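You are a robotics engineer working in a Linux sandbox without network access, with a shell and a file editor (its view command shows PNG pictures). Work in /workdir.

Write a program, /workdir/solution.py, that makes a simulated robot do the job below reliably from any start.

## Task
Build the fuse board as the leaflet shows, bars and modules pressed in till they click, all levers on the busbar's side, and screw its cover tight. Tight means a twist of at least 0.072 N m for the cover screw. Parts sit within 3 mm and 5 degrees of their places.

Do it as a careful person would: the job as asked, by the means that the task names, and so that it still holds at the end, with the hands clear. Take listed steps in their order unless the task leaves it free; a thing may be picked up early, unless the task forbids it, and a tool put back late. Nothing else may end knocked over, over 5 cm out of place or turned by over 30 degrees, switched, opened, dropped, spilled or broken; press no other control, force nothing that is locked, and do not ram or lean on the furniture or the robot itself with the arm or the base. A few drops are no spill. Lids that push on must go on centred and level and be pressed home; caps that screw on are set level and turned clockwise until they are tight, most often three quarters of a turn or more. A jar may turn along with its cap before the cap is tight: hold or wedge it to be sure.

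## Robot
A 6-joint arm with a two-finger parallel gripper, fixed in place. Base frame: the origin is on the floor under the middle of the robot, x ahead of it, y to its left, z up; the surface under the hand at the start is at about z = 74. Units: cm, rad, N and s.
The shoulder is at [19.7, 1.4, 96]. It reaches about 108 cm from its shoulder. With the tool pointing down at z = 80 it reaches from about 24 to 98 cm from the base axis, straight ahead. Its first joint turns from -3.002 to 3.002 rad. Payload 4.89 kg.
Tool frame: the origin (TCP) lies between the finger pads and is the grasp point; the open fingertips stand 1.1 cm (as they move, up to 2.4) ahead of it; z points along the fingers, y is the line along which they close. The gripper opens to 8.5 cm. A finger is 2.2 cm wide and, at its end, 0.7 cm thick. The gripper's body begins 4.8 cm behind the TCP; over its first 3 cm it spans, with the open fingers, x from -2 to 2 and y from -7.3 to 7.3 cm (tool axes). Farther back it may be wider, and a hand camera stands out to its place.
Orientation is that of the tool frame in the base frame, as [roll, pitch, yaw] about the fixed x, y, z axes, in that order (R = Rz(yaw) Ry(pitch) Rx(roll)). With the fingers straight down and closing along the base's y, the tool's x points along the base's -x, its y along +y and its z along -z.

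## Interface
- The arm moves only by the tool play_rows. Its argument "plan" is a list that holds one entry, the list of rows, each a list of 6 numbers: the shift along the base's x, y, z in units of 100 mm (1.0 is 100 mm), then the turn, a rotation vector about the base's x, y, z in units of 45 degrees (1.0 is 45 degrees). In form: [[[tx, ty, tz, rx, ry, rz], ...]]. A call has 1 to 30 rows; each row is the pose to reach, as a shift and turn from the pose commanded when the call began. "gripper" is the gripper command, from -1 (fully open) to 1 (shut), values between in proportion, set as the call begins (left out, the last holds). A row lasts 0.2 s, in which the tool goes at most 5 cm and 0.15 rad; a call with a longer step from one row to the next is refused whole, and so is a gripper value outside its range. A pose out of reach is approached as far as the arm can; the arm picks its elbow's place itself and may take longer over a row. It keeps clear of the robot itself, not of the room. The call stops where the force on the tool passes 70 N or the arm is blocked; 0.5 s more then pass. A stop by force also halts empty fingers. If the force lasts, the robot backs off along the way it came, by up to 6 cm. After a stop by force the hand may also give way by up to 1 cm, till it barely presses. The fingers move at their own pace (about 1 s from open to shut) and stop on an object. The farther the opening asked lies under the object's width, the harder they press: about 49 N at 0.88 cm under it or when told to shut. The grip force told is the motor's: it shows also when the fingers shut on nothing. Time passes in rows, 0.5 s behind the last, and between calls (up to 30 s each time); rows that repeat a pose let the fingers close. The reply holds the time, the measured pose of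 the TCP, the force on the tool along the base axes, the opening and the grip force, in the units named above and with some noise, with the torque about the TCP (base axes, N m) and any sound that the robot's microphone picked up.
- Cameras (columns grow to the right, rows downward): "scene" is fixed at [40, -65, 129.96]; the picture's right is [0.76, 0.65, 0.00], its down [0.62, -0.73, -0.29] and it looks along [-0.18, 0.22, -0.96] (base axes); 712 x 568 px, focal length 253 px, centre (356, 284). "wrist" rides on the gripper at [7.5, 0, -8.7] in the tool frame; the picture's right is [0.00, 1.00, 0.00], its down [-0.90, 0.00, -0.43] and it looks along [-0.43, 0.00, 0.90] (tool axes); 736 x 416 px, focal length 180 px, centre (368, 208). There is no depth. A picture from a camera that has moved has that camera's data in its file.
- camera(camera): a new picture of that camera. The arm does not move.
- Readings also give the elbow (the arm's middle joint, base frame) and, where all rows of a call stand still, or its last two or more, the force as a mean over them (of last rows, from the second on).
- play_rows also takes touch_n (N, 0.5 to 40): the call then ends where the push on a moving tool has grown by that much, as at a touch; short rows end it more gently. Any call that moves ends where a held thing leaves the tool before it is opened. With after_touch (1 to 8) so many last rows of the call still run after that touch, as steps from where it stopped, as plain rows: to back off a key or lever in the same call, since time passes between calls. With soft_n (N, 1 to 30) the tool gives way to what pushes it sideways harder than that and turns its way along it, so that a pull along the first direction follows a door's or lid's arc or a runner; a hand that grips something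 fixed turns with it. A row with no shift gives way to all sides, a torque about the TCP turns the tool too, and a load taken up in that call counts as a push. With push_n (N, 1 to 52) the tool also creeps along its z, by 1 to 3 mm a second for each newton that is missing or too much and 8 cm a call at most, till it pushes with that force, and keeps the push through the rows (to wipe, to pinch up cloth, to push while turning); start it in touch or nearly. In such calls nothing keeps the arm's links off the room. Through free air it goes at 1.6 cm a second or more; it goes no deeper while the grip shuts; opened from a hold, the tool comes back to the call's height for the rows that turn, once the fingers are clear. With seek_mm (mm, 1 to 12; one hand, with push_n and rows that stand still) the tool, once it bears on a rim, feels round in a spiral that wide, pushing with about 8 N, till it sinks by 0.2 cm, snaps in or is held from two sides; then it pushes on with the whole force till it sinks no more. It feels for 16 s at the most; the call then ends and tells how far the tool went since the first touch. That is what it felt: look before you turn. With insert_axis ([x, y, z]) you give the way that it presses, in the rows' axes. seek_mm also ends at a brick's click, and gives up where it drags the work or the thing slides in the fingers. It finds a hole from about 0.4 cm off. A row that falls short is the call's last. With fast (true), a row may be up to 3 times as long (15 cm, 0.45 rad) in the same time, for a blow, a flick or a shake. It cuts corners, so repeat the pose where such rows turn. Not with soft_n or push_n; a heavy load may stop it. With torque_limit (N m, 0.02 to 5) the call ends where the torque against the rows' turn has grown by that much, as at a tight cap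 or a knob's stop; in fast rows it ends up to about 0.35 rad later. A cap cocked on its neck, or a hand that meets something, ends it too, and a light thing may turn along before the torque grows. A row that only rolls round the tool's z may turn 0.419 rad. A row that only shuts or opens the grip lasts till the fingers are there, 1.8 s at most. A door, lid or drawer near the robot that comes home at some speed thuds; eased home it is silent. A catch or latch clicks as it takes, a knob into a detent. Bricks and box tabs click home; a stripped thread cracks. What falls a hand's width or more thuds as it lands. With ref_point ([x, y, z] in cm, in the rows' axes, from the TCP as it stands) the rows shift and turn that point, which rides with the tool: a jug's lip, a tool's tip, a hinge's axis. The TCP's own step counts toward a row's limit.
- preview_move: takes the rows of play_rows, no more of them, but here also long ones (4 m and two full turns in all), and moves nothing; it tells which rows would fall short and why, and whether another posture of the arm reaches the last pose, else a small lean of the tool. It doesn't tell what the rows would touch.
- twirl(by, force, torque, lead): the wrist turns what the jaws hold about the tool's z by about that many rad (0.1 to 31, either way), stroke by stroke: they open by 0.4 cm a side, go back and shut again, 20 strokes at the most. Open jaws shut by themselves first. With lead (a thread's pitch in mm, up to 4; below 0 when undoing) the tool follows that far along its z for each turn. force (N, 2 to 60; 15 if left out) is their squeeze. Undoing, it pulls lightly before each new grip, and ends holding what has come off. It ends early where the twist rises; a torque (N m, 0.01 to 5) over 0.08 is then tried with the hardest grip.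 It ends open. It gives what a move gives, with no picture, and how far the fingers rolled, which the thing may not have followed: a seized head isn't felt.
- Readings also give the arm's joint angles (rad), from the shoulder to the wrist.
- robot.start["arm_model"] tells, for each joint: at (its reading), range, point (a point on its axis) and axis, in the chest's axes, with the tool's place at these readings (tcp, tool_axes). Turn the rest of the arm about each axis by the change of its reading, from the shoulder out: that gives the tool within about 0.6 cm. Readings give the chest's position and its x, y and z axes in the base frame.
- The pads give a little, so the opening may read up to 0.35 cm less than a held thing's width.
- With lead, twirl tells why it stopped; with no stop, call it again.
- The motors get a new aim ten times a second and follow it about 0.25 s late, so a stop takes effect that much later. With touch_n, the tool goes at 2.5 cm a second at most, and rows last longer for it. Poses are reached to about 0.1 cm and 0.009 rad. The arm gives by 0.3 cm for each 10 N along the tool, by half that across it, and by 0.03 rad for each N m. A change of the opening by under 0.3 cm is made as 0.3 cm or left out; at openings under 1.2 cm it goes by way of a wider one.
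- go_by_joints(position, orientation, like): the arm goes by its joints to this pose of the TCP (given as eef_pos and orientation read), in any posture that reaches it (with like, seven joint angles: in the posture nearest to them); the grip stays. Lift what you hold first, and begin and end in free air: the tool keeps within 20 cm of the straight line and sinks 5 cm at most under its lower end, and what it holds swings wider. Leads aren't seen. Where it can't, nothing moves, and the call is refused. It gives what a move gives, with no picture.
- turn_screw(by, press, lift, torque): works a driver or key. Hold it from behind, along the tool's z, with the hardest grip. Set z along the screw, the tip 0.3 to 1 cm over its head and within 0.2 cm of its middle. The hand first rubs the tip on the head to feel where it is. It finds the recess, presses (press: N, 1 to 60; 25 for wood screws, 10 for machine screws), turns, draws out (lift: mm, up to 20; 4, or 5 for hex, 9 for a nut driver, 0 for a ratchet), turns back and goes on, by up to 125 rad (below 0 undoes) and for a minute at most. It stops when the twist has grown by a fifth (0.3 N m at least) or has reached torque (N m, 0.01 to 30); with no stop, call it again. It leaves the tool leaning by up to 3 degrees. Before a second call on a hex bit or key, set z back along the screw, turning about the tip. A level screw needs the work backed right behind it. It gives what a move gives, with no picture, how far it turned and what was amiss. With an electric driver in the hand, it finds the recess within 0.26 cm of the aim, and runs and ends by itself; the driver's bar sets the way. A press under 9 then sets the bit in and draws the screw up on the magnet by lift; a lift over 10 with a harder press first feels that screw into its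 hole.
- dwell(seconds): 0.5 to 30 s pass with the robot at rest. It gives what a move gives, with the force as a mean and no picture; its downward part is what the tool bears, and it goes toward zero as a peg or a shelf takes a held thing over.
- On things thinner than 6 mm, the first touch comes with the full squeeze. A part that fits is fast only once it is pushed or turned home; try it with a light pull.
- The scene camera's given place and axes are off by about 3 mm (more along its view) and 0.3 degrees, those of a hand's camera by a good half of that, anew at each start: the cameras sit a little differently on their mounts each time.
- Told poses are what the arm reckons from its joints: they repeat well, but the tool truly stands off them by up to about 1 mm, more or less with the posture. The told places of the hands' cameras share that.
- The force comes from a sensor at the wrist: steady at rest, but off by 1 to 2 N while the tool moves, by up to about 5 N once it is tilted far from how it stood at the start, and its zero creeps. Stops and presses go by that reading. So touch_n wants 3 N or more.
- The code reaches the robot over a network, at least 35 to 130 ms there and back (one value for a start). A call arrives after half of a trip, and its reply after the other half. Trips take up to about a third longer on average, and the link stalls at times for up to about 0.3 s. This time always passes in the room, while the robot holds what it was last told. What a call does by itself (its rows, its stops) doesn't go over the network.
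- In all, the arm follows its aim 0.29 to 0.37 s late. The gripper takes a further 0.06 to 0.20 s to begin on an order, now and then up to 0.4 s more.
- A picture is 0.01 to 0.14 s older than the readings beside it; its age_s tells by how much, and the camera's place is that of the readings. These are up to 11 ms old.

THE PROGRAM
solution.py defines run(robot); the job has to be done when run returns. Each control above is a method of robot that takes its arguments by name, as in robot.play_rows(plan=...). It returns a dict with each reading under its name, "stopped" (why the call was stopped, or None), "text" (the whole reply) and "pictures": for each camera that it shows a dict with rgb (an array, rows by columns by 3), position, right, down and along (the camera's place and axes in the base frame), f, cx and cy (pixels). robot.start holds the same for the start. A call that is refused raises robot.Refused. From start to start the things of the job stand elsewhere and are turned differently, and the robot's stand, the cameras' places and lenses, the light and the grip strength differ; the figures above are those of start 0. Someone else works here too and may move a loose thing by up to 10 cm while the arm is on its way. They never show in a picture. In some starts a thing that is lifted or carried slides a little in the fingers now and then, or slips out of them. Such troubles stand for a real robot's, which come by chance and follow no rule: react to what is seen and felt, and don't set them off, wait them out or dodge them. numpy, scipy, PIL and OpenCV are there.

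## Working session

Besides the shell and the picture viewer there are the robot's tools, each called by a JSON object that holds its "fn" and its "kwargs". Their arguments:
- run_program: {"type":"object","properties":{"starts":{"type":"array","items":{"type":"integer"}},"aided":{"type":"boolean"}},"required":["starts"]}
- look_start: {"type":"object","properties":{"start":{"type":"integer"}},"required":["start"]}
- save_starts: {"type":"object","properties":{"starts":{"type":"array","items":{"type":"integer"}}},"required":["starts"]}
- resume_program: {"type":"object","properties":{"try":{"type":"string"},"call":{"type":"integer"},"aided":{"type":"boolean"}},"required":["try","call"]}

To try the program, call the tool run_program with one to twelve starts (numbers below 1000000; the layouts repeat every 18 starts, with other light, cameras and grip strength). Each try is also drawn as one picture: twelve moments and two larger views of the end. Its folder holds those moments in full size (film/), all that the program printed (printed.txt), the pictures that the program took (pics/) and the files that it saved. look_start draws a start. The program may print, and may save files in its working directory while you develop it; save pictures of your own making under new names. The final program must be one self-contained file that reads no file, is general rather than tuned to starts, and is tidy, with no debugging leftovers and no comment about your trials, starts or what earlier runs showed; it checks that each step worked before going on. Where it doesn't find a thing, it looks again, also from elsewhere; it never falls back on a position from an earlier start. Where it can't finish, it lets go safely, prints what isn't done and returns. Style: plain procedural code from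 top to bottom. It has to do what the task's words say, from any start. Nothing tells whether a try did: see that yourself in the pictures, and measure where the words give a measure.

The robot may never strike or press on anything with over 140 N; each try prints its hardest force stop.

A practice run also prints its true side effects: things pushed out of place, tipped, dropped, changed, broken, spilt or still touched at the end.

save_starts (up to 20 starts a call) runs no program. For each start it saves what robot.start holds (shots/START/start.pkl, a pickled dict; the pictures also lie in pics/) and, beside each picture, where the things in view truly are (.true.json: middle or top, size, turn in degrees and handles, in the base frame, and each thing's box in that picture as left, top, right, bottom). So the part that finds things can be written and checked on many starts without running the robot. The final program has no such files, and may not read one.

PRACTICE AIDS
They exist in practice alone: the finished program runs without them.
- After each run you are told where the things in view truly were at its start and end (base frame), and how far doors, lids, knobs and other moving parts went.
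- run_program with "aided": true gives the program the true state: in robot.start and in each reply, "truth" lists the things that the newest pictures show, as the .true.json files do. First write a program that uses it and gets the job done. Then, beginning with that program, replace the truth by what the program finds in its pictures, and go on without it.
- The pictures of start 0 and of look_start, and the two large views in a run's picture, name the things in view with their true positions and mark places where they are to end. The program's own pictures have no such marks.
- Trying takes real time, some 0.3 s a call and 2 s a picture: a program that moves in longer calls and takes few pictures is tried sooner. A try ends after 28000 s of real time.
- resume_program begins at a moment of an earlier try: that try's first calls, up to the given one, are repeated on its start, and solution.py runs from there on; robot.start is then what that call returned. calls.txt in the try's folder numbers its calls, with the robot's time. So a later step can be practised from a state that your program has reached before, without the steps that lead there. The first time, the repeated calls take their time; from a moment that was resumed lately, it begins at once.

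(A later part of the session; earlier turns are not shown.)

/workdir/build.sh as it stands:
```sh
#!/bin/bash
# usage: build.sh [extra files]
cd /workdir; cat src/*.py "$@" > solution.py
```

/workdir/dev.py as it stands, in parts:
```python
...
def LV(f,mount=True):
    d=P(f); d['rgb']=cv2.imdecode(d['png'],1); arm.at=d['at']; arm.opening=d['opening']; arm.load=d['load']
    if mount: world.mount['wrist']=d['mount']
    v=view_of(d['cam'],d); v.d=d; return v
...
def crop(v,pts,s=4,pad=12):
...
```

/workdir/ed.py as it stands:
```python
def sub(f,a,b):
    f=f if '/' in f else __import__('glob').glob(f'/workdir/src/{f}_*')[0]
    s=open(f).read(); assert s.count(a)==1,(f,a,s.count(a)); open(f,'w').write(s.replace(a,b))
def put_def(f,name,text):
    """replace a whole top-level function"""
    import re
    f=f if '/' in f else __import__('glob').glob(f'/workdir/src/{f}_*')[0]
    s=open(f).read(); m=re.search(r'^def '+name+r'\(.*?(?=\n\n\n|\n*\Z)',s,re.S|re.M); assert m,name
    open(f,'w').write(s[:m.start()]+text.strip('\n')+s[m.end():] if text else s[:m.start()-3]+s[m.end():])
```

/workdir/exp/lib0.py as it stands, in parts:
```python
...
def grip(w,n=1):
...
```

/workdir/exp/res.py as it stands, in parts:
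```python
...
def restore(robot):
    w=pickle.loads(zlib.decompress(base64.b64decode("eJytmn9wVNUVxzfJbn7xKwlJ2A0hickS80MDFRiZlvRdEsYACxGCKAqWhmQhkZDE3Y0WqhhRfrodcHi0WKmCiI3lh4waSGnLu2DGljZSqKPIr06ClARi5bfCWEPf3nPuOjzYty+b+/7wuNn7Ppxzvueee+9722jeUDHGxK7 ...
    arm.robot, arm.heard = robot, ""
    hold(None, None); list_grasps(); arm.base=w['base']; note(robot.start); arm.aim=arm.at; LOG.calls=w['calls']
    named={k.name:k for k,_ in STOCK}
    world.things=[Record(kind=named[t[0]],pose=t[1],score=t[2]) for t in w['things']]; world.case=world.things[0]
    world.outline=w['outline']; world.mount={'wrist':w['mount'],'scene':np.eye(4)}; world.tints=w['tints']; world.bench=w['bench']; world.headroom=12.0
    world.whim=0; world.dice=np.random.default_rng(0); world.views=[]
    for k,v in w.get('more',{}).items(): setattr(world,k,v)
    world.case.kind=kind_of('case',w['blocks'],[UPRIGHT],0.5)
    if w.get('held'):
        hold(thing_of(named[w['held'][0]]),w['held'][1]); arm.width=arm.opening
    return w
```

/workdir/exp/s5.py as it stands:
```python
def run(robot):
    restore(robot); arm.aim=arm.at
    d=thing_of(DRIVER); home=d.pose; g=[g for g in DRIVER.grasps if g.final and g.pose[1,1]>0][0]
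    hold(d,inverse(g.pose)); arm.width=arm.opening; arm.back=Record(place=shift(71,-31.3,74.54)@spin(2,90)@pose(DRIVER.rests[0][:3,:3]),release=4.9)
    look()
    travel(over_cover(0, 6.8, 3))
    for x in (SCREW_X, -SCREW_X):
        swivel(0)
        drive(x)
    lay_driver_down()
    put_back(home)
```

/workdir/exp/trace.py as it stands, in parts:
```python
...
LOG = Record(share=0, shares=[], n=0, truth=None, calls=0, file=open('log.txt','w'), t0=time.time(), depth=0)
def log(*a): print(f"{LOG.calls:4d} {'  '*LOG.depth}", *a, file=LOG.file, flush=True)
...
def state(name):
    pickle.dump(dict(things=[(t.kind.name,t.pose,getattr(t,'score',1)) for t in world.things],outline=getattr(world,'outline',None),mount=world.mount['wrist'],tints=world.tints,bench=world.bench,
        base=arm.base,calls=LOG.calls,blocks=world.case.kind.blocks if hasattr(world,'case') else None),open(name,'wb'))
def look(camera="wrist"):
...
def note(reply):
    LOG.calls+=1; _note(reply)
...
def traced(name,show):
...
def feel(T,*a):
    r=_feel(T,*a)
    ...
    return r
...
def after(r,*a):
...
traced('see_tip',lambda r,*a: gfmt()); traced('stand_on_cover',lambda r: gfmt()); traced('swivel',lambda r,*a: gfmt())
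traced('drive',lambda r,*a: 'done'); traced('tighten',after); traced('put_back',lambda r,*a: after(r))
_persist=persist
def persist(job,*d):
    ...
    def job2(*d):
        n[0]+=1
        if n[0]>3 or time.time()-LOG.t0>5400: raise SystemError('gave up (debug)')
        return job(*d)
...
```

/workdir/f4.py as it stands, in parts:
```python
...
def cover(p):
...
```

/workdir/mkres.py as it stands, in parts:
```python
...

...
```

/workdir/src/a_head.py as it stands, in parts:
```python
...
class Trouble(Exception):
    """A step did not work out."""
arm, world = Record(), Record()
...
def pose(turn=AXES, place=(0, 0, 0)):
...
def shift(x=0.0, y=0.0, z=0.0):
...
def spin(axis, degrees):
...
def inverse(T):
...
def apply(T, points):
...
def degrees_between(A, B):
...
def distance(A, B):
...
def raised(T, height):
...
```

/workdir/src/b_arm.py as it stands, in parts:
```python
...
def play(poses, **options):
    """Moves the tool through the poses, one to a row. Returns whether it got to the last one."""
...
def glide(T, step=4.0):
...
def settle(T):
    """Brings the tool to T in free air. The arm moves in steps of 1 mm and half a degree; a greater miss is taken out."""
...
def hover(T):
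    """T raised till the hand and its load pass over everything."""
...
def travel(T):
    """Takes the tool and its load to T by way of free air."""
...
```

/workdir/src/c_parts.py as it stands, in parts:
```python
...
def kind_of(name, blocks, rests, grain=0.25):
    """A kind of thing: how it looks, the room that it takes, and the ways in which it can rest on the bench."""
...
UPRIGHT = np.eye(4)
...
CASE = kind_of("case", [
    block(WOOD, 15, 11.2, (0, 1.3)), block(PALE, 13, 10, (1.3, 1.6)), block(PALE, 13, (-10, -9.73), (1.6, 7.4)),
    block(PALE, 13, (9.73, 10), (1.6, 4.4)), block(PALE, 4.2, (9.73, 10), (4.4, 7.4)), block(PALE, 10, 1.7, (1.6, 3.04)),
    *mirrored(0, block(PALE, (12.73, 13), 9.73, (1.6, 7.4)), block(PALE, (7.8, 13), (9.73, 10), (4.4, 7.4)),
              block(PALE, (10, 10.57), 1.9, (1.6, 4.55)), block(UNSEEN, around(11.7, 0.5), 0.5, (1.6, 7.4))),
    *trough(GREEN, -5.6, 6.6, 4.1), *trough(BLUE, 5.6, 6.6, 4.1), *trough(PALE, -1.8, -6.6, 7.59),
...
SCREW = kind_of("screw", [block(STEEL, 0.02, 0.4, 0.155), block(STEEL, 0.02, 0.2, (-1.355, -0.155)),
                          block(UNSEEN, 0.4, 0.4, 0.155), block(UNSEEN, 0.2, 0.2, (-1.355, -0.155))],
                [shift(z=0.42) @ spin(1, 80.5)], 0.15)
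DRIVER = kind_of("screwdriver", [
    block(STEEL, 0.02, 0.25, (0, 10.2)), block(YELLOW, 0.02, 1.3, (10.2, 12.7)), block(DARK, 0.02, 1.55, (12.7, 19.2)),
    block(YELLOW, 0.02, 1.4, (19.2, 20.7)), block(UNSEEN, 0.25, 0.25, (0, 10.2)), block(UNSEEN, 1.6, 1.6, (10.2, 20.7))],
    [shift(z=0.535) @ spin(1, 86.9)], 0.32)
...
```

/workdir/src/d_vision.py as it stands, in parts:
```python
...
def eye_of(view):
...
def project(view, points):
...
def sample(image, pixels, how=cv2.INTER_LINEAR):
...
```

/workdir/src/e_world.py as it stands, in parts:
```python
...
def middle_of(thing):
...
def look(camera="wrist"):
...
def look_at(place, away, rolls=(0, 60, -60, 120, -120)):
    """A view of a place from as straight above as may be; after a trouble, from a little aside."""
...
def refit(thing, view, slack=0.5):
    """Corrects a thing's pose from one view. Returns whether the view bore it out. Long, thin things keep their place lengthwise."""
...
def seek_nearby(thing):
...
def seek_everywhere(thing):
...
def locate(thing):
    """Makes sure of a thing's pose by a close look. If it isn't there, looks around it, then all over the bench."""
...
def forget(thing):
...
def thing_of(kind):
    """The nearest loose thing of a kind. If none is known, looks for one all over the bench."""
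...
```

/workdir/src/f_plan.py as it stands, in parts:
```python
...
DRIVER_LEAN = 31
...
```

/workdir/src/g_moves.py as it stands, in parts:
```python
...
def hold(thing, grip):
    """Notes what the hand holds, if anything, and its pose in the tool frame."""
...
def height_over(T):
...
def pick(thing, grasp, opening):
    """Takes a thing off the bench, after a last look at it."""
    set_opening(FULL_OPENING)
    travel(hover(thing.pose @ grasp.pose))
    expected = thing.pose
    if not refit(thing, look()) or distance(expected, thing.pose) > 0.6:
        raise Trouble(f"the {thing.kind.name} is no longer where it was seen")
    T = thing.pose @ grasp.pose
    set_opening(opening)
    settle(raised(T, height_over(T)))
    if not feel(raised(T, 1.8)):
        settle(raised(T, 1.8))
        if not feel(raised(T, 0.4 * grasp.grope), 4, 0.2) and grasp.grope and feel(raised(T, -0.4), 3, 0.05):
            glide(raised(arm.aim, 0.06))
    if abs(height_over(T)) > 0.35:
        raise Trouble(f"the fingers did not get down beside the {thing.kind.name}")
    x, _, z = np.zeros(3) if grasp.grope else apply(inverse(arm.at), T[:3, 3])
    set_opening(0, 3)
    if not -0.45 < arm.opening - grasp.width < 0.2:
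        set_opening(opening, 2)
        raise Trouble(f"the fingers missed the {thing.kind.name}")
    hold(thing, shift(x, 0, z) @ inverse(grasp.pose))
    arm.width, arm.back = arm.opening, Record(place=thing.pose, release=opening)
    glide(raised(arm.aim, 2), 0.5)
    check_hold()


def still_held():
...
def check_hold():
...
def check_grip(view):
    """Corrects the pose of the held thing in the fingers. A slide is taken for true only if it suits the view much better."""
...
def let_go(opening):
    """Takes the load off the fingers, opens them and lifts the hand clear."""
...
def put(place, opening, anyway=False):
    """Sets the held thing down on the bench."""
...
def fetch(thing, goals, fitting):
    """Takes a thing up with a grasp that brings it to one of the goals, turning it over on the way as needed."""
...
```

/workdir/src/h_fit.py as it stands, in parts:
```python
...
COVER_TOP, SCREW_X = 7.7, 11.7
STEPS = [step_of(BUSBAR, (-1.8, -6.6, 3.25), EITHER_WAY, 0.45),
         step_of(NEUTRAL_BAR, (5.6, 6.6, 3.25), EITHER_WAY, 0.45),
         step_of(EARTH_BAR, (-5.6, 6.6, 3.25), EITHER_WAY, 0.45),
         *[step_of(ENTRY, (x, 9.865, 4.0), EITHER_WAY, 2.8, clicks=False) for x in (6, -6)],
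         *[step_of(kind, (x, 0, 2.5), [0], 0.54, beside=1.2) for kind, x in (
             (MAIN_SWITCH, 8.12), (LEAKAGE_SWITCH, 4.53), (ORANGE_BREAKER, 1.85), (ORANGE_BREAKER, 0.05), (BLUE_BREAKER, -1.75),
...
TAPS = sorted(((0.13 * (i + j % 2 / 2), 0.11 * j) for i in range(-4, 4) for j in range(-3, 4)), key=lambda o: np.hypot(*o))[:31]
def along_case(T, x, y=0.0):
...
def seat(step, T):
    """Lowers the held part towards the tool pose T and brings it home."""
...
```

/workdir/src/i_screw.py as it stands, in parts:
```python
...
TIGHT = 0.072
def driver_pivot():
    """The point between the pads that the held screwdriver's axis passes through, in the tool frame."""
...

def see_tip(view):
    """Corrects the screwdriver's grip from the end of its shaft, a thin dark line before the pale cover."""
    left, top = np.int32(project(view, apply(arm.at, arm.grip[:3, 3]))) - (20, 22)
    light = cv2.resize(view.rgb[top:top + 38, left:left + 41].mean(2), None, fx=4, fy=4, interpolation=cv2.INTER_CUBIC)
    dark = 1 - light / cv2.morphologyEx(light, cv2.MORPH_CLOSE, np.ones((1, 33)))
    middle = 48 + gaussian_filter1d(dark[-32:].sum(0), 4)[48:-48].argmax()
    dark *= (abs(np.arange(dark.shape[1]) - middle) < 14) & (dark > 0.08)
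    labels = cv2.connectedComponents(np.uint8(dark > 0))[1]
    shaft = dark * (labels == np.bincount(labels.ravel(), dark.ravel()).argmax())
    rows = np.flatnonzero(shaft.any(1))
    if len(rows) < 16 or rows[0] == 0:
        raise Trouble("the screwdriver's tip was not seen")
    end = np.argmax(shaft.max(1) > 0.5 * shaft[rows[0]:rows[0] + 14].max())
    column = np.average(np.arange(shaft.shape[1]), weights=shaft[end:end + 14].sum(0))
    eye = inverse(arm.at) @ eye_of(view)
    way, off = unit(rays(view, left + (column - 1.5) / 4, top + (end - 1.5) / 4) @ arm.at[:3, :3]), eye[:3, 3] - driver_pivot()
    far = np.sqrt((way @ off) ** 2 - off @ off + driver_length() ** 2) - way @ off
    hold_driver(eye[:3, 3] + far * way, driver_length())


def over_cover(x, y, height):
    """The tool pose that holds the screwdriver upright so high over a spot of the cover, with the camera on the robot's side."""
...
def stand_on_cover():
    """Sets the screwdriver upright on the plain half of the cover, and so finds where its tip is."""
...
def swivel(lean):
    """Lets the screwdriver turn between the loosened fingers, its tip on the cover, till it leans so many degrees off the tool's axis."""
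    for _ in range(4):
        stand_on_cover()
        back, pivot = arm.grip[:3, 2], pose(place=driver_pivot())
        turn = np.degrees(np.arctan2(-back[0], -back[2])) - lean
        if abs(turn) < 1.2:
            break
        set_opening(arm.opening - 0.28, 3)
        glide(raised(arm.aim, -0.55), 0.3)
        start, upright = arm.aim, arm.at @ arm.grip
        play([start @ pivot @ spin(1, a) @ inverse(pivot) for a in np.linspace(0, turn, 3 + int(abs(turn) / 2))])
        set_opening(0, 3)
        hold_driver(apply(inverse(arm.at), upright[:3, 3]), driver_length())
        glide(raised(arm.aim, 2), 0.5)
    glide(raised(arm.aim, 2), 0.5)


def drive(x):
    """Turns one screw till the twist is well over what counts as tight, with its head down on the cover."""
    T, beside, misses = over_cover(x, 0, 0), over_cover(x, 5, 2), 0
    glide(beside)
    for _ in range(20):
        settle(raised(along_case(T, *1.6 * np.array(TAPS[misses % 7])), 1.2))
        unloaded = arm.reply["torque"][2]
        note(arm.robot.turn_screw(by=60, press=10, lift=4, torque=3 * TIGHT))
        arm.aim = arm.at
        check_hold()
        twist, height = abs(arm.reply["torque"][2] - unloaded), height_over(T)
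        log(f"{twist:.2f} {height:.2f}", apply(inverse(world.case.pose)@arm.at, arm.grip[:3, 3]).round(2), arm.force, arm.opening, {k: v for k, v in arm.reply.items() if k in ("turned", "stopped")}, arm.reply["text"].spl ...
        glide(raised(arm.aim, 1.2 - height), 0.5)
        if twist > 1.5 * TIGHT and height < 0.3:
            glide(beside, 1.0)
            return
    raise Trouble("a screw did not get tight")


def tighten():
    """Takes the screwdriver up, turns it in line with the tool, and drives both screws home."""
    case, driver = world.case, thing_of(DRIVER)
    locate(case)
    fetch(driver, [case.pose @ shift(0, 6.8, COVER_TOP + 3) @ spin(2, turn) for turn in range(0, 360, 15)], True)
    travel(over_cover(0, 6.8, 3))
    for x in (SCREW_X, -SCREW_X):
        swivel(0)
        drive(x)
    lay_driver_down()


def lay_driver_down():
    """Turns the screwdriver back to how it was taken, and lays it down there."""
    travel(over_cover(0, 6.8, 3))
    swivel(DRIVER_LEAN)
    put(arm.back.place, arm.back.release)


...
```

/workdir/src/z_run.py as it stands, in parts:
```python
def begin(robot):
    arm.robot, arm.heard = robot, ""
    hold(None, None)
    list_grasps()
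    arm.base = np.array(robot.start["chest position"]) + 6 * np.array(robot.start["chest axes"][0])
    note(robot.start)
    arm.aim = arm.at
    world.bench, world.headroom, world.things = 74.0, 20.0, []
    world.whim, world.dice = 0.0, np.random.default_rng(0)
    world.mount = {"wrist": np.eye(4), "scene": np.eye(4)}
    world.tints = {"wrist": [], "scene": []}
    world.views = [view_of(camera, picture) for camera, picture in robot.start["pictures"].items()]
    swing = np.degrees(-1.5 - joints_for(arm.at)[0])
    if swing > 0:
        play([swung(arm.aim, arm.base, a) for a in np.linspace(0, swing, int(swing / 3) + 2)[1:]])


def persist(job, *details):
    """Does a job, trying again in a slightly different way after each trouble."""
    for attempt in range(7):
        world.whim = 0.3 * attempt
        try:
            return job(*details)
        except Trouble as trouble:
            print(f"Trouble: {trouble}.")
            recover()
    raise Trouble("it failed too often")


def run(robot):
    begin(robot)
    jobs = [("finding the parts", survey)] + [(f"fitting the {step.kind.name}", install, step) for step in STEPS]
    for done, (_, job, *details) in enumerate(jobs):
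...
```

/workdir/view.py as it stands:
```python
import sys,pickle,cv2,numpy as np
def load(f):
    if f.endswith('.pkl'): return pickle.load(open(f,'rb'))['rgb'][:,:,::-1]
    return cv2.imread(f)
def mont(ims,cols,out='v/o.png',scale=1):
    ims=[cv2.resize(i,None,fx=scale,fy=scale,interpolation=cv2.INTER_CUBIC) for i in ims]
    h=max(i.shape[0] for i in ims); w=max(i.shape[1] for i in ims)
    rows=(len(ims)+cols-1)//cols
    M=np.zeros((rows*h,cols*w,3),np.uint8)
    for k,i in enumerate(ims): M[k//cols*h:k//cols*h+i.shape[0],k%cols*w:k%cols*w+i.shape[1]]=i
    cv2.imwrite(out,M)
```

View /workdir/v/o.png

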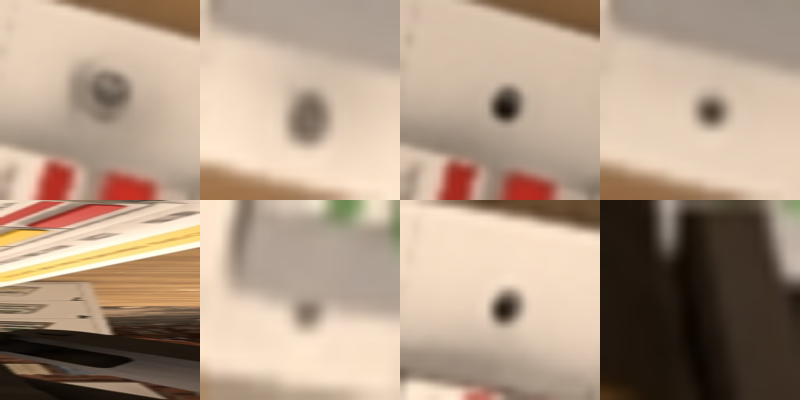

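```bash
cd /workdir && cat > t22.py <<'E'
from dev import *
def spot(view,place):
    steps=np.arange(-1,1.01,0.05)
    pts=place+np.stack(np.broadcast_arrays(steps,steps[:,None],0),-1)
    light=sample(view.rgb,project(view,pts)).mean(2)
    dark=np.maximum(1-light/np.percentile(light,70)-0.1,0)
    return dark.sum()*0.05**2/dark.max(), dark.max(), (dark>0.1).sum()*.0025, (dark>dark.max()/2).sum()*.0025
for f in ['runs/035_start54/view_013.pkl','runs/036_start54/view_001.pkl','runs/039_start54/view_003.pkl','runs/035_start54/view_012.pkl','runs/035_start54/view_006.pkl']+sorted(glob.glob('runs/033_start54/view_*.pkl'))[-3:]:
    v=LV(f); T=v.d['things'][0][1]
    for x in (11.7,-11.7):
        p=apply(T,(x,0,8.0)); print(f,x,np.round(spot(v,p),2),round(np.linalg.norm(p-eye_of(v)[:3,3]),1))
E
python3 t22.py; grep -h -i "crack\|strip" runs/029*/printed.txt runs/03[0-2]*/printed.txt | head
```

```text
runs/035_start54/view_013.pkl 11.7 [0.56 0.4  0.86 0.42] 33.6
runs/035_start54/view_013.pkl -11.7 [0.65 0.39 0.9  0.64] 33.7
runs/036_start54/view_001.pkl 11.7 [0.34 0.77 0.8  0.22] 33.7
runs/036_start54/view_001.pkl -11.7 [0.24 0.55 0.43 0.19] 33.7
runs/039_start54/view_003.pkl 11.7 [0.36 0.72 0.8  0.21] 31.0
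runs/039_start54/view_003.pkl -11.7 [1.61 0.68 2.68 1.66] 36.2
runs/035_start54/view_012.pkl 11.7 [1.16 0.47 1.54 1.18] 33.2
runs/035_start54/view_012.pkl -11.7 [0.22 0.74 0.4  0.22] 17.5
runs/035_start54/view_006.pkl 11.7 [0.32 0.76 0.68 0.23] 17.2
runs/035_start54/view_006.pkl -11.7 [1.36 0.69 2.38 1.55] 33.5
runs/033_start54/view_118.pkl 11.7 [nan nan  0.  0.] 47.4
runs/033_start54/view_118.pkl -11.7 [nan nan  0.  0.] 60.5
runs/033_start54/view_119.pkl 11.7 [0.53 0.5  0.9  0.39] 33.7
runs/033_start54/view_119.pkl -11.7 [0.26 0.56 0.46 0.22] 33.7
runs/033_start54/view_120.pkl 11.7 [nan nan  0.  0.] 47.4
runs/033_start54/view_120.pkl -11.7 [nan nan  0.  0.] 60.4
  dark=np.maximum(1-light/np.percentile(light,70)-0.1,0)
```

```bash
cd /workdir && ./lg 033_start54 1062 2000 | head -30; cat > t21.py <<'E'
from dev import *
ims=[]
for f in ['runs/033_start54/view_119.pkl']:
    v=LV(f); T=v.d['things'][0][1]
    for x in (11.7,-11.7):
        c=crop(v,apply(T,[[x-1.5,-1.5,7.7],[x+1.5,1.5,7.7],[x-1.5,1.5,7.7],[x+1.5,-1.5,7.7]]),5,2)
        ims.append(cv2.resize(c,(200,200)))
mont(ims,4)
E
python3 t21.py
```

```text
1063 install DONE cover t 2139 real 1428 cpu 56
1065 confirm screw True view 110 [ 58.43 -20.88 74.42] yaw 170.0 up [-0.99 0. 0.17] 
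1065 plan screw last False w 0.8 back [-0.99 0. 0.17] open 2.4/2.4 to [ 31.57 -61.17 74.42] yaw -15.0 up [-0.99 0. 0.17] q [-1.4 0.7 1.7 2.4 1.6 2. ]
1068 refit screw True 0.55 view 111 moved [ 0.2 -0.04] 12.4 
1075 touch 0.27 over aim; z 2.37 F [-1.3 0.8 1.1]
1078 pick screw w 0.93 grip 37.9
1081 grip [0.55, 0.4] view 112 changed [0.12 0.01 0. ] 0.0 
1085 touch 0.52 over aim; z 2.42 F [-0.7 1. 1.2]
1092 confirm screw True view 113 [ 31.73 -61.2 74.42] yaw -10.7 up [-0.99 0. 0.17] 
1092 plan screw last True w 0.8 back [-0.28 -0. 0.96] open 2.4/1.7 to [ 56.2 -38.83 82.55] yaw -99.5 up [0. 0. 1.] q [-0.8 0.5 1.8 2.5 1.8 1. ]
1095 refit screw True 0.38 view 114 moved [-0.52 0.03] 8.5 
1101 touch 0.27 over aim; z 1.98 F [-1.5 0.8 3.1]
1104 pick screw w 0.93 grip 37.9
1107 grip [0.52, 0.69] view 115 changed [-0.02 -0.06 0. ] 0.0 
1107 refit case True 0.65 view 115 moved [ 0.1 -0.07] 0.4 err [0.01 0.08 0. ] tyaw 126.0 tilt 0
1112 tap 0.02 at [11.62 -0. 8.57] F [-1.4 0.9 1. ]
1112 seat screw h 0.02 off [-0.07 0. ]
1116 install DONE screw t 2263 real 1495 cpu 57
1118 confirm screw True view 116 [80.71 1.13 74.42] yaw 15.9 up [-0.99 0. 0.17] 
1118 plan screw None
1118 install TROUBLE there is no way to take the screw
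1119 recover done
1121 confirm case True view 117 [ 63.03 -48.44 74. ] yaw 125.9 up [0. 0. 1.] err [-0.07 0.06 0. ] tyaw 126.0 tilt 0
1123 confirm screw True view 118 [79.75 0.72 74.42] yaw -153.9 up [-0.99 0. 0.17] 
1123 plan screw None
1123 install TROUBLE there is no way to take the screw
1124 recover done
1126 confirm case True view 119 [ 63.03 -48.41 74. ] yaw 125.9 up [0. 0. 1.] err [-0.07 0.09 0. ] tyaw 126.0 tilt 0
1128 confirm screw True view 120 [79.61 0.64 74.42] yaw -152.2 up [-0.99 0. 0.17] 
1128 plan screw None
```

View /workdir/v/o.png

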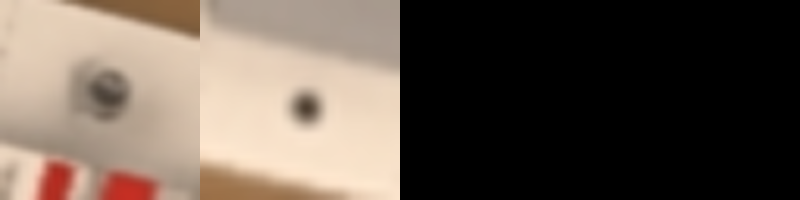

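```bash
cd /workdir && cp -r src /tmp/src_039 && cat > /tmp/e.py <<'E'
import sys; sys.path.insert(0,'/workdir')
from ed import *
put_def('h','install','''
def head_shows(step):
    """Looks at one of the cover's holes. Returns whether the dark spot there is as wide as a screw's head."""
    place = apply(world.case.pose @ step.site, (0, 0, -0.5))
    view, steps = look_at(place, 15), np.arange(-1.2, 1.21, 0.05)
    if not view:
        return True
    light = sample(view.rgb, project(view, place + np.stack(np.broadcast_arrays(steps, steps[:, None], 0), -1))).mean(2)
    dark = 1 - light / cv2.morphologyEx(light, cv2.MORPH_CLOSE, np.ones((25, 25)))
    return (dark > min(dark.max() / 2, 0.3)).sum() * 0.05 ** 2 > 0.33


def install(step):
    """Brings a part to its place in the case and presses it home."""
    case, thing = world.case, thing_of(step.kind)
    if world.whim:
        locate(case)
    transfer = fetch(thing, [case.pose @ step.site @ spin(2, turn) for turn in step.turns], True)
    site = inverse(case.pose) @ transfer.place
    travel(hover(transfer.place @ inverse(arm.grip)))
    view = look()
    check_grip(view)
    if not refit(case, view):
        raise Trouble("the case is no longer where it was seen")
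    seat(step, case.pose @ site @ inverse(arm.grip))
    let_go(transfer.release)
    forget(thing)
    if step.kind is not SCREW:
        blocks = [(colour, bounds + step.site[:3, 3]) for colour, bounds in step.kind.blocks]
        case.kind = kind_of("case", case.kind.blocks + blocks, [UPRIGHT], CASE.grain)
    elif not head_shows(step):
        raise Trouble("the screw does not stand in its hole")
''')
put_def('i','drive','''
def drive(x):
    """Turns one screw till the twist is well over what counts as tight, with its head down on the cover."""
    T = along_case(over_cover(x, 0, 0), *0.15 * world.whim * world.dice.uniform(-1, 1, 2))
    glide(over_cover(x, 5, 2))
    for _ in range(15):
        settle(raised(T, 1.4))
        unloaded = arm.reply["torque"][2]
        note(arm.robot.turn_screw(by=60, press=10, lift=4, torque=3 * TIGHT))
        arm.aim = arm.at
        check_hold()
        twist, height, turned = abs(arm.reply["torque"][2] - unloaded), height_over(T), arm.reply["turned"]
        glide(raised(arm.aim, 1.4 - height), 0.5)
        if height < -0.3:
            raise Trouble("there is no screw in the hole")
        if twist > 1.5 * TIGHT and height < 0.3:
            glide(over_cover(x, 5, 2), 1.0)
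            return
        if turned < 1:
            break
    raise Trouble("a screw did not get tight")
''')
put_def('i','tighten','''
def tighten(step):
    """Takes the screwdriver up, turns it in line with the tool, and drives a screw home."""
    case = world.case
    if world.whim or not arm.held:
        locate(case)
    if not arm.held:
        if world.whim and not head_shows(step):
            install(step)
        fetch(thing_of(DRIVER), [case.pose @ shift(0, 6.8, COVER_TOP + 3) @ spin(2, turn) for turn in range(0, 360, 15)], True)
    swivel(0)
    drive(step.site[0, 3])
''')
put_def('i','lay_driver_down','''
def lay_driver_down():
    """Turns the screwdriver back to how it was taken, and lays it down there."""
    swivel(DRIVER_LEAN)
    put(arm.back.place, arm.back.release)
''')
sub('i','''    for _ in range(4):
        stand_on_cover()''','''    if distance(arm.aim, over_cover(0, 6.8, 3)) > 14:
        travel(over_cover(0, 6.8, 3))
    for _ in range(4):
        stand_on_cover()''')
E
python3 /tmp/e.py; cat exp/res.py | cut -c1-100 | head -8; ls runs/033_start54/state*
```

```text
import base64,zlib
def restore(robot):
    w=pickle.loads(zlib.decompress(base64.b64decode("eJytmn9wVNUVxzfJbn7xKwlJ2A0hickS80MDFRiZlvRdEsY
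    arm.robot, arm.heard = robot, ""
    hold(None, None); list_grasps(); arm.base=w['base']; note(robot.start); arm.aim=arm.at; LOG.call
    named={k.name:k for k,_ in STOCK}
runs/033_start54/state_0044.pkl
runs/033_start54/state_0086.pkl
runs/033_start54/state_0419.pkl
runs/033_start54/state_0480.pkl
runs/033_start54/state_0509.pkl
runs/033_start54/state_0539.pkl
runs/033_start54/state_0595.pkl
runs/033_start54/state_0673.pkl
runs/033_start54/state_0705.pkl
runs/033_start54/state_0738.pkl
runs/033_start54/state_0772.pkl
runs/033_start54/state_0806.pkl
runs/033_start54/state_0839.pkl
runs/033_start54/state_0912.pkl
runs/033_start54/state_1032.pkl
runs/033_start54/state_1062.pkl
runs/033_start54/state_1115.pkl
```

```bash
cd /workdir && cat > /tmp/e.py <<'E'
import sys; sys.path.insert(0,'/workdir')
from ed import *
put_def('i','lay_driver_down','')
put_def('i','tighten','''
def tighten(loose):
    """Takes the screwdriver up, turns it in line with the tool, and drives home the screws that the list names."""
    if not loose:
        return
    locate(world.case)
    for step in loose:
        if world.whim and not head_shows(step):
            install(step)
    fetch(thing_of(DRIVER), [world.case.pose @ shift(0, 6.8, COVER_TOP + 3) @ spin(2, turn) for turn in range(0, 360, 15)], True)
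    while loose:
        swivel(0)
        drive(loose[0].site[0, 3])
        del loose[0]
    set_back()
''')
put_def('i','put_back','''
def put_back():
    """Brings the screwdriver to where it lay at first."""
    driver = thing_of(DRIVER)
    locate(driver)
    for _ in range(3):
        if np.linalg.norm(middle_of(driver) - apply(world.home, DRIVER.middle)) < 2.5 and degrees_between(driver.pose, world.home) < 15:
            return
        transfer = fetch(driver, [world.home], False)
        put(transfer.place, transfer.release)
        locate(driver)
    raise Trouble("the screwdriver does not stay in its place")
''')
sub('i','''def see_tip(view):''','''def driver_lean():
    return np.degrees(np.arctan2(-arm.grip[0, 2], -arm.grip[2, 2]))


def see_tip(view):''')
sub('i','''        back, pivot = arm.grip[:3, 2], pose(place=driver_pivot())
        turn = np.degrees(np.arctan2(-back[0], -back[2])) - lean
''','''        turn, pivot = driver_lean() - lean, pose(place=driver_pivot())
''')
put_def('g','recover','''
def set_back():
    """Puts the held thing down where it was taken from."""
    glide(hover(arm.aim), 1.0)
    if arm.held.kind is DRIVER and driver_lean() < DRIVER_LEAN - 5:
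        locate(world.case)
        swivel(DRIVER_LEAN)
    put(arm.back.place, arm.back.release, anyway=True)


def recover():
    """Gets the hand empty and clear after a trouble, and looks for what has slipped out of it."""
    for _ in range(3):
        try:
            if still_held():
                set_back()
        except Trouble as trouble:
            print(f"Trouble: {trouble}.")
    if still_held():
        feel(raised(arm.at, -30))
        let_go(arm.opening + 1.6)
    lost = arm.held
    if lost:
        lost.pose = shift(*(apply(arm.at @ arm.grip, lost.kind.middle) - middle_of(lost))[:2]) @ lost.pose
        hold(None, None)
    glide(hover(arm.aim), 1.0)
    if lost and not (seek_nearby(lost) or seek_everywhere(lost)):
        forget(lost)
''')
sub('g','''    hold(thing, shift(x, 0, z) @ inverse(grasp.pose))
''','''    hold(thing, shift(x, 0, z) @ inverse(grasp.pose))
    if thing.kind is DRIVER and world.home is None:
        world.home = thing.pose
''')
sub('z','world.bench, world.headroom, world.things = 74.0, 20.0, []','world.bench, world.headroom, world.things, world.home = 74.0, 20.0, [], None')
put_def('z','persist','''
def persist(job, *details):
    """Does a job, trying again in a slightly different way after each trouble. Returns whether it got done."""
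    for attempt in range(8):
        world.whim = 0.3 * attempt
        try:
            if attempt:
                recover()
            if attempt < 7:
                job(*details)
                return True
        except Trouble as trouble:
            print(f"Trouble: {trouble}.")
    return False
''')
put_def('z','run','''
def run(robot):
    begin(robot)
    jobs = [("finding the parts", survey)] + [(f"fitting the {step.kind.name}", install, step) for step in STEPS]
    jobs += [("tightening the screws", tighten, STEPS[-2:]), ("putting the screwdriver back", put_back)]
    while jobs and persist(*jobs[0][1:]):
        del jobs[0]
    if jobs:
        print("Not done: " + ", ".join(dict.fromkeys(name for name, *_ in jobs)) + ".")
    else:
        print("The fuse board is built, its cover is screwed tight, and the screwdriver is back in its place.")
''')
sub('/workdir/exp/trace.py',"traced('drive',lambda r,*a: 'done'); traced('tighten',after); traced('put_back',lambda r,*a: after(r))",
"""traced('drive',lambda r,*a: 'done'); traced('tighten',lambda r,*a: after(r)); traced('put_back',lambda r,*a: after(r)); traced('head_shows',lambda r,*a: f"{r} view {LOG.n}")
_note2=note
def note(reply):
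    tq=getattr(arm,'reply',reply)['torque'][2]; _note2(reply)
    if 'turned' in reply and arm.held: log(f"screw turned {reply['turned']} twist {reply['torque'][2]-tq:.2f} tip",apply(inverse(world.case.pose)@arm.at,arm.grip[:3,3]).round(2),reply['stopped'],f"real {time.time()-LOG.t0:.0f}")""")
sub('/workdir/exp/trace.py',"base=arm.base,calls","base=arm.base,more=dict(home=world.home),calls")
sub('/workdir/exp/trace.py',"LOG.t0>5400","LOG.t0>9000")
sub('/workdir/mkres.py',"world.views=[]","world.views=[]; world.home=None")
E
python3 /tmp/e.py
cat > exp/s6.py <<'E'
def run(robot):
    restore(robot)
    for step in STEPS[-2:]: persist(install,step)
    persist(tighten,STEPS[-2:]); persist(put_back)
E
python3 mkres.py runs/033_start54/state_1062.pkl && ./build.sh exp/trace.py exp/res.py exp/s6.py && python3 -c "import solution"
```

```text
(no output)
```

{"fn": "resume_program", "kwargs": {"try": "033_start54", "call": 1062, "aided": true}}

```text
start 54: the program crashed; ended at 3204 s after 361 calls; force stops 0; side effects: none; picture: runs/040_start54/film.png
truly, at the start (base frame, cm): fuse board case middle [63.1, -48.6, 77.7], turned 126.0 degrees; cable entry middle [54.0, -28.2, 75.7], turned -23.0 degrees; cable entry middle [68.0, -10.4, 75.7], turned 38.0 degrees; fuse board cover middle [85.8, -29.3, 75.3], turned -132.0 degrees; earth bar middle [20.3, -69.7, 74.6], turned 73.0 degrees; neutral bar middle [14.8, -64.8, 74.6], turned 38.0 degrees; busbar middle [45.0, -35.2, 75.3], turned -138.0 degrees; main switch middle [32.8, -51.9, 75.8], turned 105.0 degrees; earth leakage switch middle [32.7, -86.7, 75.8], turned -102.0 degrees; orange lever breaker middle [30.7, -67.8, 77.9], turned -133.0 degrees; orange lever breaker middle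 [42.9, -59.6, 77.9], turned -122.0 degrees; blue lever breaker middle [52.2, -62.1, 77.9], turned -132.0 degrees; blue lever breaker middle [44.4, -71.5, 77.9], turned -148.0 degrees; green lever breaker middle [48.7, -84.2, 77.9], turned -166.0 degrees; green lever breaker middle [37.9, -63.3, 77.9], turned -145.0 degrees; blanking module middle [65.5, -23.0, 74.9], turned 29.0 degrees
truly, at the end (base frame, cm): fuse board case middle [63.0, -48.5, 77.7], turned 126.0 degrees; cable entry middle [51.6, -49.5, 79.7], turned -55.0 degrees; cable entry middle [58.7, -59.1, 79.7], turned -54.0 degrees; fuse board cover middle [63.0, -48.4, 81.9], turned 126.0 degrees; main switch middle [58.3, -41.9, 80.4], turned 126.0 degrees; earth leakage switch middle [60.4, -44.9, 80.4], turned 126.0 degrees; orange lever breaker middle [63.0, -48.5, 80.4], turned 126.0 degrees; orange lever breaker middle [62.0, -47.0, 80.4], turned 126.0 degrees; blue lever breaker middle [64.1, -50.0, 80.4], turned 126.0 degrees; blue lever breaker middle [65.2, -51.4, 80.4], turned 126.0 degrees; green lever breaker middle [67.3, -54.3, 80.4], turned 126.0 degrees; green lever breaker middle [66.2, -52.9, 80.4], turned 126.0 degrees; blanking module middle [68.3, -55.8, 80.0], turned 126.0 degrees; cover screw middle [56.2, -39.0, 81.3], turned 13.0 degrees; yellow screwdriver middle [67.0, -21.7, 74.8], turned -73.0 degrees; screw holder middle [77.8, -6.4, 74.6], turned -135.0 degrees
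Trouble: a screw did not get tight.
Trouble: a screw did not get tight.
Trouble: the screwdriver slipped out of the fingers.
Trouble: a screw did not get tight.
Traceback (most recent call last):
  File "solution.py", line 1669, in run
    persist(tighten,STEPS[-2:]); persist(put_back)
    ~~~~~~~^^^^^^^^^^^^^^^^^^^^
  File "solution.py", line 1649, in persist
    return _persist(job2,*d)
  File "solution.py", line 1548, in persist
    job(*details)
    ~~~^^^^^^^^^^
  File "solution.py", line 1647, in job2
    if n[0]>3 or time.time()-LOG.t0>9000: raise SystemError('gave up (debug)')
                                          ^^^^^^^^^^^^^^^^^^^^^^^^^^^^^^^^^^^^
SystemError: gave up (debug)
```

```bash
cd /workdir; ./lg 040 1160 99999 170 | grep -v "refit case\|see_tip\|touch\|grip\| \. " | head -90
```

```text
1169 tap -0.34 at [-11.72 -0.04 8.36] F [-1.1 2.8 1.8]
1169 seat screw h -0.34 off [-0.01 -0.04]
1175 head_shows True view 14
1175 install DONE screw t 2401 real 189 cpu 3
1177 confirm case True view 15 [ 63.02 -48.43 74. ] yaw 125.8 up [0. 0. 1.] err [0.02 0.07 0. ] tyaw 126.0 tilt 0
1179 confirm screwdriver True view 16 [ 75.43 -18.85 74.54] yaw 48.8 up [-1. 0. 0.05] err [ 0.14 0.23 -0.41] tyaw -131.0 tilt 0
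1179 plan screwdriver last False w 3.26 back [-1. 0. 0.] open 4.9/4.9 to [ 71. -31.36 74.54] yaw 90.0 up [-1. 0. 0.05] q [-0.5 0.7 1.6 2.3 1.5 1.1]
1182 refit screwdriver True 0.57 view 17 moved [ 0.03 -0.03] 0.0 err [ 0.17 0.2 -0.37] tyaw -131.0 tilt 0
1202 confirm screwdriver True view 19 [ 70.97 -31.27 74.54] yaw 90.3 up [-1. 0. 0.05] err [-0.09 0.26 -0.41] tyaw -89.0 tilt 0
1202 plan screwdriver last True w 3.26 back [-0.52 0. 0.86] open 4.9/4.9 to [ 57.51 -52.41 84.7 ] yaw -69.2 up [0. 0. 1.] q [-0.9 0.4 1.6 2.5 1.7 0.2]
1206 refit screwdriver True 0.47 view 20 moved [ 0.01 -0. ] 0.3 err [-0.02 0.26 -0.38] tyaw -89.0 tilt 0
1219 stand_on_cover tip [ 8.62 -0.08 15.94] lean 30.7 len 16.87 w 3.33 view 21
1228 stand_on_cover tip [-0.04 -0.11 18.02] lean -0.1 len 16.57 w 3.17 view 22
1229 swivel tip [-0.04 -0.11 18.02] lean -0.1 len 16.57 w 3.17 view 22
1232 screw turned 15.935 twist 0.00 tip [11.71 -0.04 8.62] None real 373
1235 screw turned 1.222 twist 0.01 tip [11.69 -0. 8.53] None real 468
1239 screw turned 14.207 twist -0.02 tip [11.71 -0.06 8.39] None real 555
1242 screw turned 4.904 twist -0.21 tip [11.65 -0.02 8.01] the twist has grown real 602
1247 screw turned 0.035 twist 0.02 tip [11.6 0.07 8.02] the twist has grown real 622
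1248 drive TROUBLE a screw did not get tight
1248 tighten TROUBLE a screw did not get tight
1251 confirm case True view 23 [ 63.03 -48.41 74. ] yaw 125.8 up [0. 0. 1.] err [0.03 0.09 0. ] tyaw 126.0 tilt 0
1257 stand_on_cover tip [ 0.07 -0.02 18.24] lean 0.3 len 16.79 w 3.2 view 24
1267 stand_on_cover tip [ 8.37 0.04 15.79] lean 30.3 len 16.61 w 3.2 view 25
1268 swivel tip [ 8.37 0.04 15.79] lean 30.3 len 16.61 w 3.2 view 25
1280 recover done
1283 confirm case True view 27 [ 63.03 -48.38 74. ] yaw 125.8 up [0. 0. 1.] err [0.03 0.12 0. ] tyaw 126.0 tilt 0
1285 head_shows True view 28
1287 head_shows True view 29
1289 confirm screwdriver True view 30 [ 71.09 -31.24 74.54] yaw 89.7 up [-1. 0. 0.05] err [-0.06 0.3 -0.41] tyaw -91.0 tilt 0
1289 plan screwdriver last True w 3.26 back [-0.52 0. 0.86] open 4.9/4.9 to [ 57.52 -52.36 84.7 ] yaw -39.2 up [0. 0. 1.] q [-1. 0.4 1.7 2.5 1.4 -0.3]
1293 refit screwdriver True 0.54 view 31 moved [ 0.13 -0. ] 0.3 err [ 0.01 0.29 -0.38] tyaw -91.0 tilt 0
1307 stand_on_cover tip [ 8.61 0.21 15.96] lean 30.7 len 16.88 w 3.36 view 32
1316 stand_on_cover tip [-0.05 0.07 18.09] lean -0.2 len 16.64 w 3.33 view 33
1317 swivel tip [-0.05 0.07 18.09] lean -0.2 len 16.64 w 3.33 view 33
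1320 screw turned 0.035 twist 0.00 tip [11.57 -0.05 7.8 ] the twist has grown real 779
1321 drive TROUBLE a screw did not get tight
1321 tighten TROUBLE a screw did not get tight
1324 confirm case True view 34 [ 63.04 -48.4 74. ] yaw 125.8 up [0. 0. 1.] err [0.04 0.1 0. ] tyaw 126.0 tilt 0
1330 stand_on_cover tip [ 0.04 0.05 18.09] lean 0.1 len 16.64 w 3.33 view 35
1342 stand_on_cover tip [ 8.34 0.13 15.57] lean 30.5 len 16.40 w 3.2 view 36
1343 swivel tip [ 8.34 0.13 15.57] lean 30.5 len 16.40 w 3.2 view 36
1348 put TROUBLE the screwdriver slipped out of the fingers
1356 confirm screwdriver True view 40 [ 69.9 -31.72 74.54] yaw 107.1 up [-1. 0. 0.05] err [-0.14 0.06 0.29] tyaw -72.0 tilt 157
1356 recover done
1358 confirm case True view 41 [ 63.04 -48.4 74. ] yaw 125.8 up [0. 0. 1.] err [0.04 0.1 0. ] tyaw 126.0 tilt 0
1360 head_shows True view 42
1362 head_shows True view 43
1364 confirm screwdriver True view 44 [ 69.92 -31.66 74.54] yaw 107.1 up [-1. 0. 0.05] err [-0.12 0.12 0.29] tyaw -72.0 tilt 157
1364 plan screwdriver last True w 3.26 back [-0.52 0. 0.86] open 4.9/4.9 to [ 57.53 -52.38 84.7 ] yaw -39.2 up [0. 0. 1.] q [-1. 0.4 1.7 2.5 1.4 -0.3]
1368 refit screwdriver True 0.49 view 45 moved [0.06 0.02] 0.5 err [-0.14 0.12 0.31] tyaw -72.0 tilt 157
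1381 stand_on_cover tip [ 8.480e+00 -1.000e-02 1.581e+01] lean 30.6 len 16.68 w 3.36 view 46
1390 stand_on_cover tip [ 0.08 0.11 17.88] lean 0.3 len 16.43 w 3.26 view 47
1391 swivel tip [ 0.08 0.11 17.88] lean 0.3 len 16.43 w 3.26 view 47
1394 screw turned 0.035 twist -0.01 tip [11.57 0. 7.79] the twist has grown real 951
1395 drive TROUBLE a screw did not get tight
1395 tighten TROUBLE a screw did not get tight
1398 confirm case True view 48 [ 63.03 -48.44 74. ] yaw 125.9 up [0. 0. 1.] err [0.03 0.06 0. ] tyaw 126.0 tilt 0
1402 stand_on_cover tip [ 0.24 0.07 17.9 ] lean 0.8 len 16.45 w 3.2 view 49
1411 stand_on_cover tip [ 8.17 0.1 15.52] lean 30.1 len 16.28 w 3.2 view 50
1412 swivel tip [ 8.17 0.1 15.52] lean 30.1 len 16.28 w 3.2 view 50
1424 recover done
```

```bash
cd /workdir && ./lg 040 1342 1350 220; ./lg 040 1268 1280 200;  ./lg 040 1220 1232 200
```

```text
1342 touch 1.76 over aim; z 25.35 F [-2.1 0.9 1.2]
1342 stand_on_cover tip [ 8.34 0.13 15.57] lean 30.5 len 16.40 w 3.2 view 36
1343 swivel tip [ 8.34 0.13 15.57] lean 30.5 len 16.40 w 3.2 view 36
1346 grip [0.67, 0.67] view 37 changed [0. 0. 0.] 0.0 err [ 0.01 0.23 -0.36] tyaw -90.0 tilt 10
1348 . [ 71.2 -13.68 85.41] F [-2.2 -1. -0.1] w 0.8 stopped in row 9: the held thing left the tool; the commanded pose is now the measured one ['heard: thud']
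1348 touch 8.36 over aim; z 11.41 F [-2.2 -1. -0.1]
1348 put TROUBLE the screwdriver slipped out of the fingers
1268 swivel tip [ 8.37 0.04 15.79] lean 30.3 len 16.61 w 3.2 view 25
1271 grip [0.69, 0.69] view 26 changed [0. 0. 0.] 0.0 err [ 0.06 0.18 -0.31] tyaw -90.0 tilt 11
1274 touch 0.83 over aim; z 2.49 F [-2.3 -1.2 0.1]
1280 recover done
1226 see_tip tip [-0.04 -0.11 18.31] lean -0.1 len 16.87 w 3.17 view 22
1226 refit case True 0.62 view 22 moved [-0.01 0.04] 0.1 err [0.01 0.08 0. ] tyaw 126.0 tilt 0
1228 touch 1.71 over aim; z 25.72 F [-1. 1.4 1.7]
1228 stand_on_cover tip [-0.04 -0.11 18.02] lean -0.1 len 16.57 w 3.17 view 22
1229 swivel tip [-0.04 -0.11 18.02] lean -0.1 len 16.57 w 3.17 view 22
1232 screw turned 15.935 twist 0.00 tip [11.71 -0.04 8.62] None real 373
```

```bash
cd /workdir && cat > /tmp/e.py <<'E'
import sys; sys.path.insert(0,'/workdir')
from ed import *
put_def('i','drive','''
def stands_twist(unloaded):
    """Turns the screwdriver slowly on in the screw's head. Returns whether the screw stands a twist well over what counts as tight."""
    if abs(arm.reply["torque"][2] - unloaded) < 2 * TIGHT:
        play([arm.aim @ spin(2, turn) for turn in range(2, 61, 2)], push_n=10, torque_limit=2.5 * TIGHT)
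        arm.aim = arm.at
    return abs(arm.reply["torque"][2] - unloaded) > 1.5 * TIGHT


def drive(x):
    """Turns one screw till it is tight, with its head down on the cover. Where the tip finds no hold, takes aim anew."""
    for miss in TAPS[:5]:
        swivel(0)
        T, beside = along_case(over_cover(x, 0, 0), *miss), over_cover(x, 5, 2.5)
        glide(beside)
        for _ in range(12):
            settle(raised(T, 1.4))
            unloaded = arm.reply["torque"][2]
            note(arm.robot.turn_screw(by=60, press=10, lift=4, torque=3 * TIGHT))
            arm.aim, height, turned = arm.at, height_over(T), arm.reply["turned"]
            check_hold()
            tight = -0.35 < height < 0.5 and "twist" in str(arm.reply["stopped"]) and stands_twist(unloaded)
            glide(raised(arm.aim, 1.4 - height), 0.5)
            if tight or turned < 1:
                break
        glide(raised(T, 1.4))
        glide(beside, 1.0)
        if tight:
            return
        if height < -0.35:
            break
    raise Trouble("a screw did not get tight")
''')
sub('i','''        swivel(0)
        drive(loose''','''        drive(loose''')
sub('/workdir/exp/trace.py',"traced('drive',","traced('stands_twist',lambda r,u: f\"{r} {arm.reply['torque'][2]-u:.2f} F {arm.force} {arm.reply['stopped']}\"); traced('drive',")
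E
python3 /tmp/e.py; cat sumlog.py; cat starts.txt | tail -5; ./build.sh exp/trace.py && python3 -c "import solution"
```

```text
import sys,re,glob
for d in sys.argv[1:]:
    L=open(d+'/log.txt').read().split('\n'); out=[]; taps=0; picks=0
    for l in L:
        if re.search(r'\d\s+tap ',l): taps+=1
        if re.search(r'\d\s+pick \w.* w ',l): picks+=1
        if 'TROUBLE' in l and not re.search(r'\d\s+(install|survey|tighten|put_back) TROUBLE',l): continue
        if 'TROUBLE' in l: out.append('\n   !!'+re.sub(r'\s+',' ',l)[:90]+'\n  ')
        m=re.search(r'(\d+)\s+\w+ DONE (.*?) ?t \d+ real (\d+)',l)
        if m: out.append(f"{''.join(w[:2] for w in m.group(2).split())}@{m.group(1)}:{picks}p{taps}t"); taps=picks=0; real=m.group(3)
    print(d,' '.join(out),'real',real if out else '')
    print('  >',open(d+'/printed.txt').read().strip().split('\n')[-1][:150])
   blue lever breaker [23.5, -62.8, 77.9] [1.8, 8.2, 7.8] -141.0 0 
   blue lever breaker [21.8, -76.6, 77.9] [1.8, 8.2, 7.8] -138.0 0 
   green lever breaker [33.7, -84.3, 77.9] [1.8, 8.2, 7.8] -106.0 0 
   green lever breaker [24.1, -56.5, 77.9] [1.8, 8.2, 7.8] -124.0 0 
   blanking module [51.4, -22.0, 74.9] [1.8, 4.5, 7.0] -143.0 90 
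```

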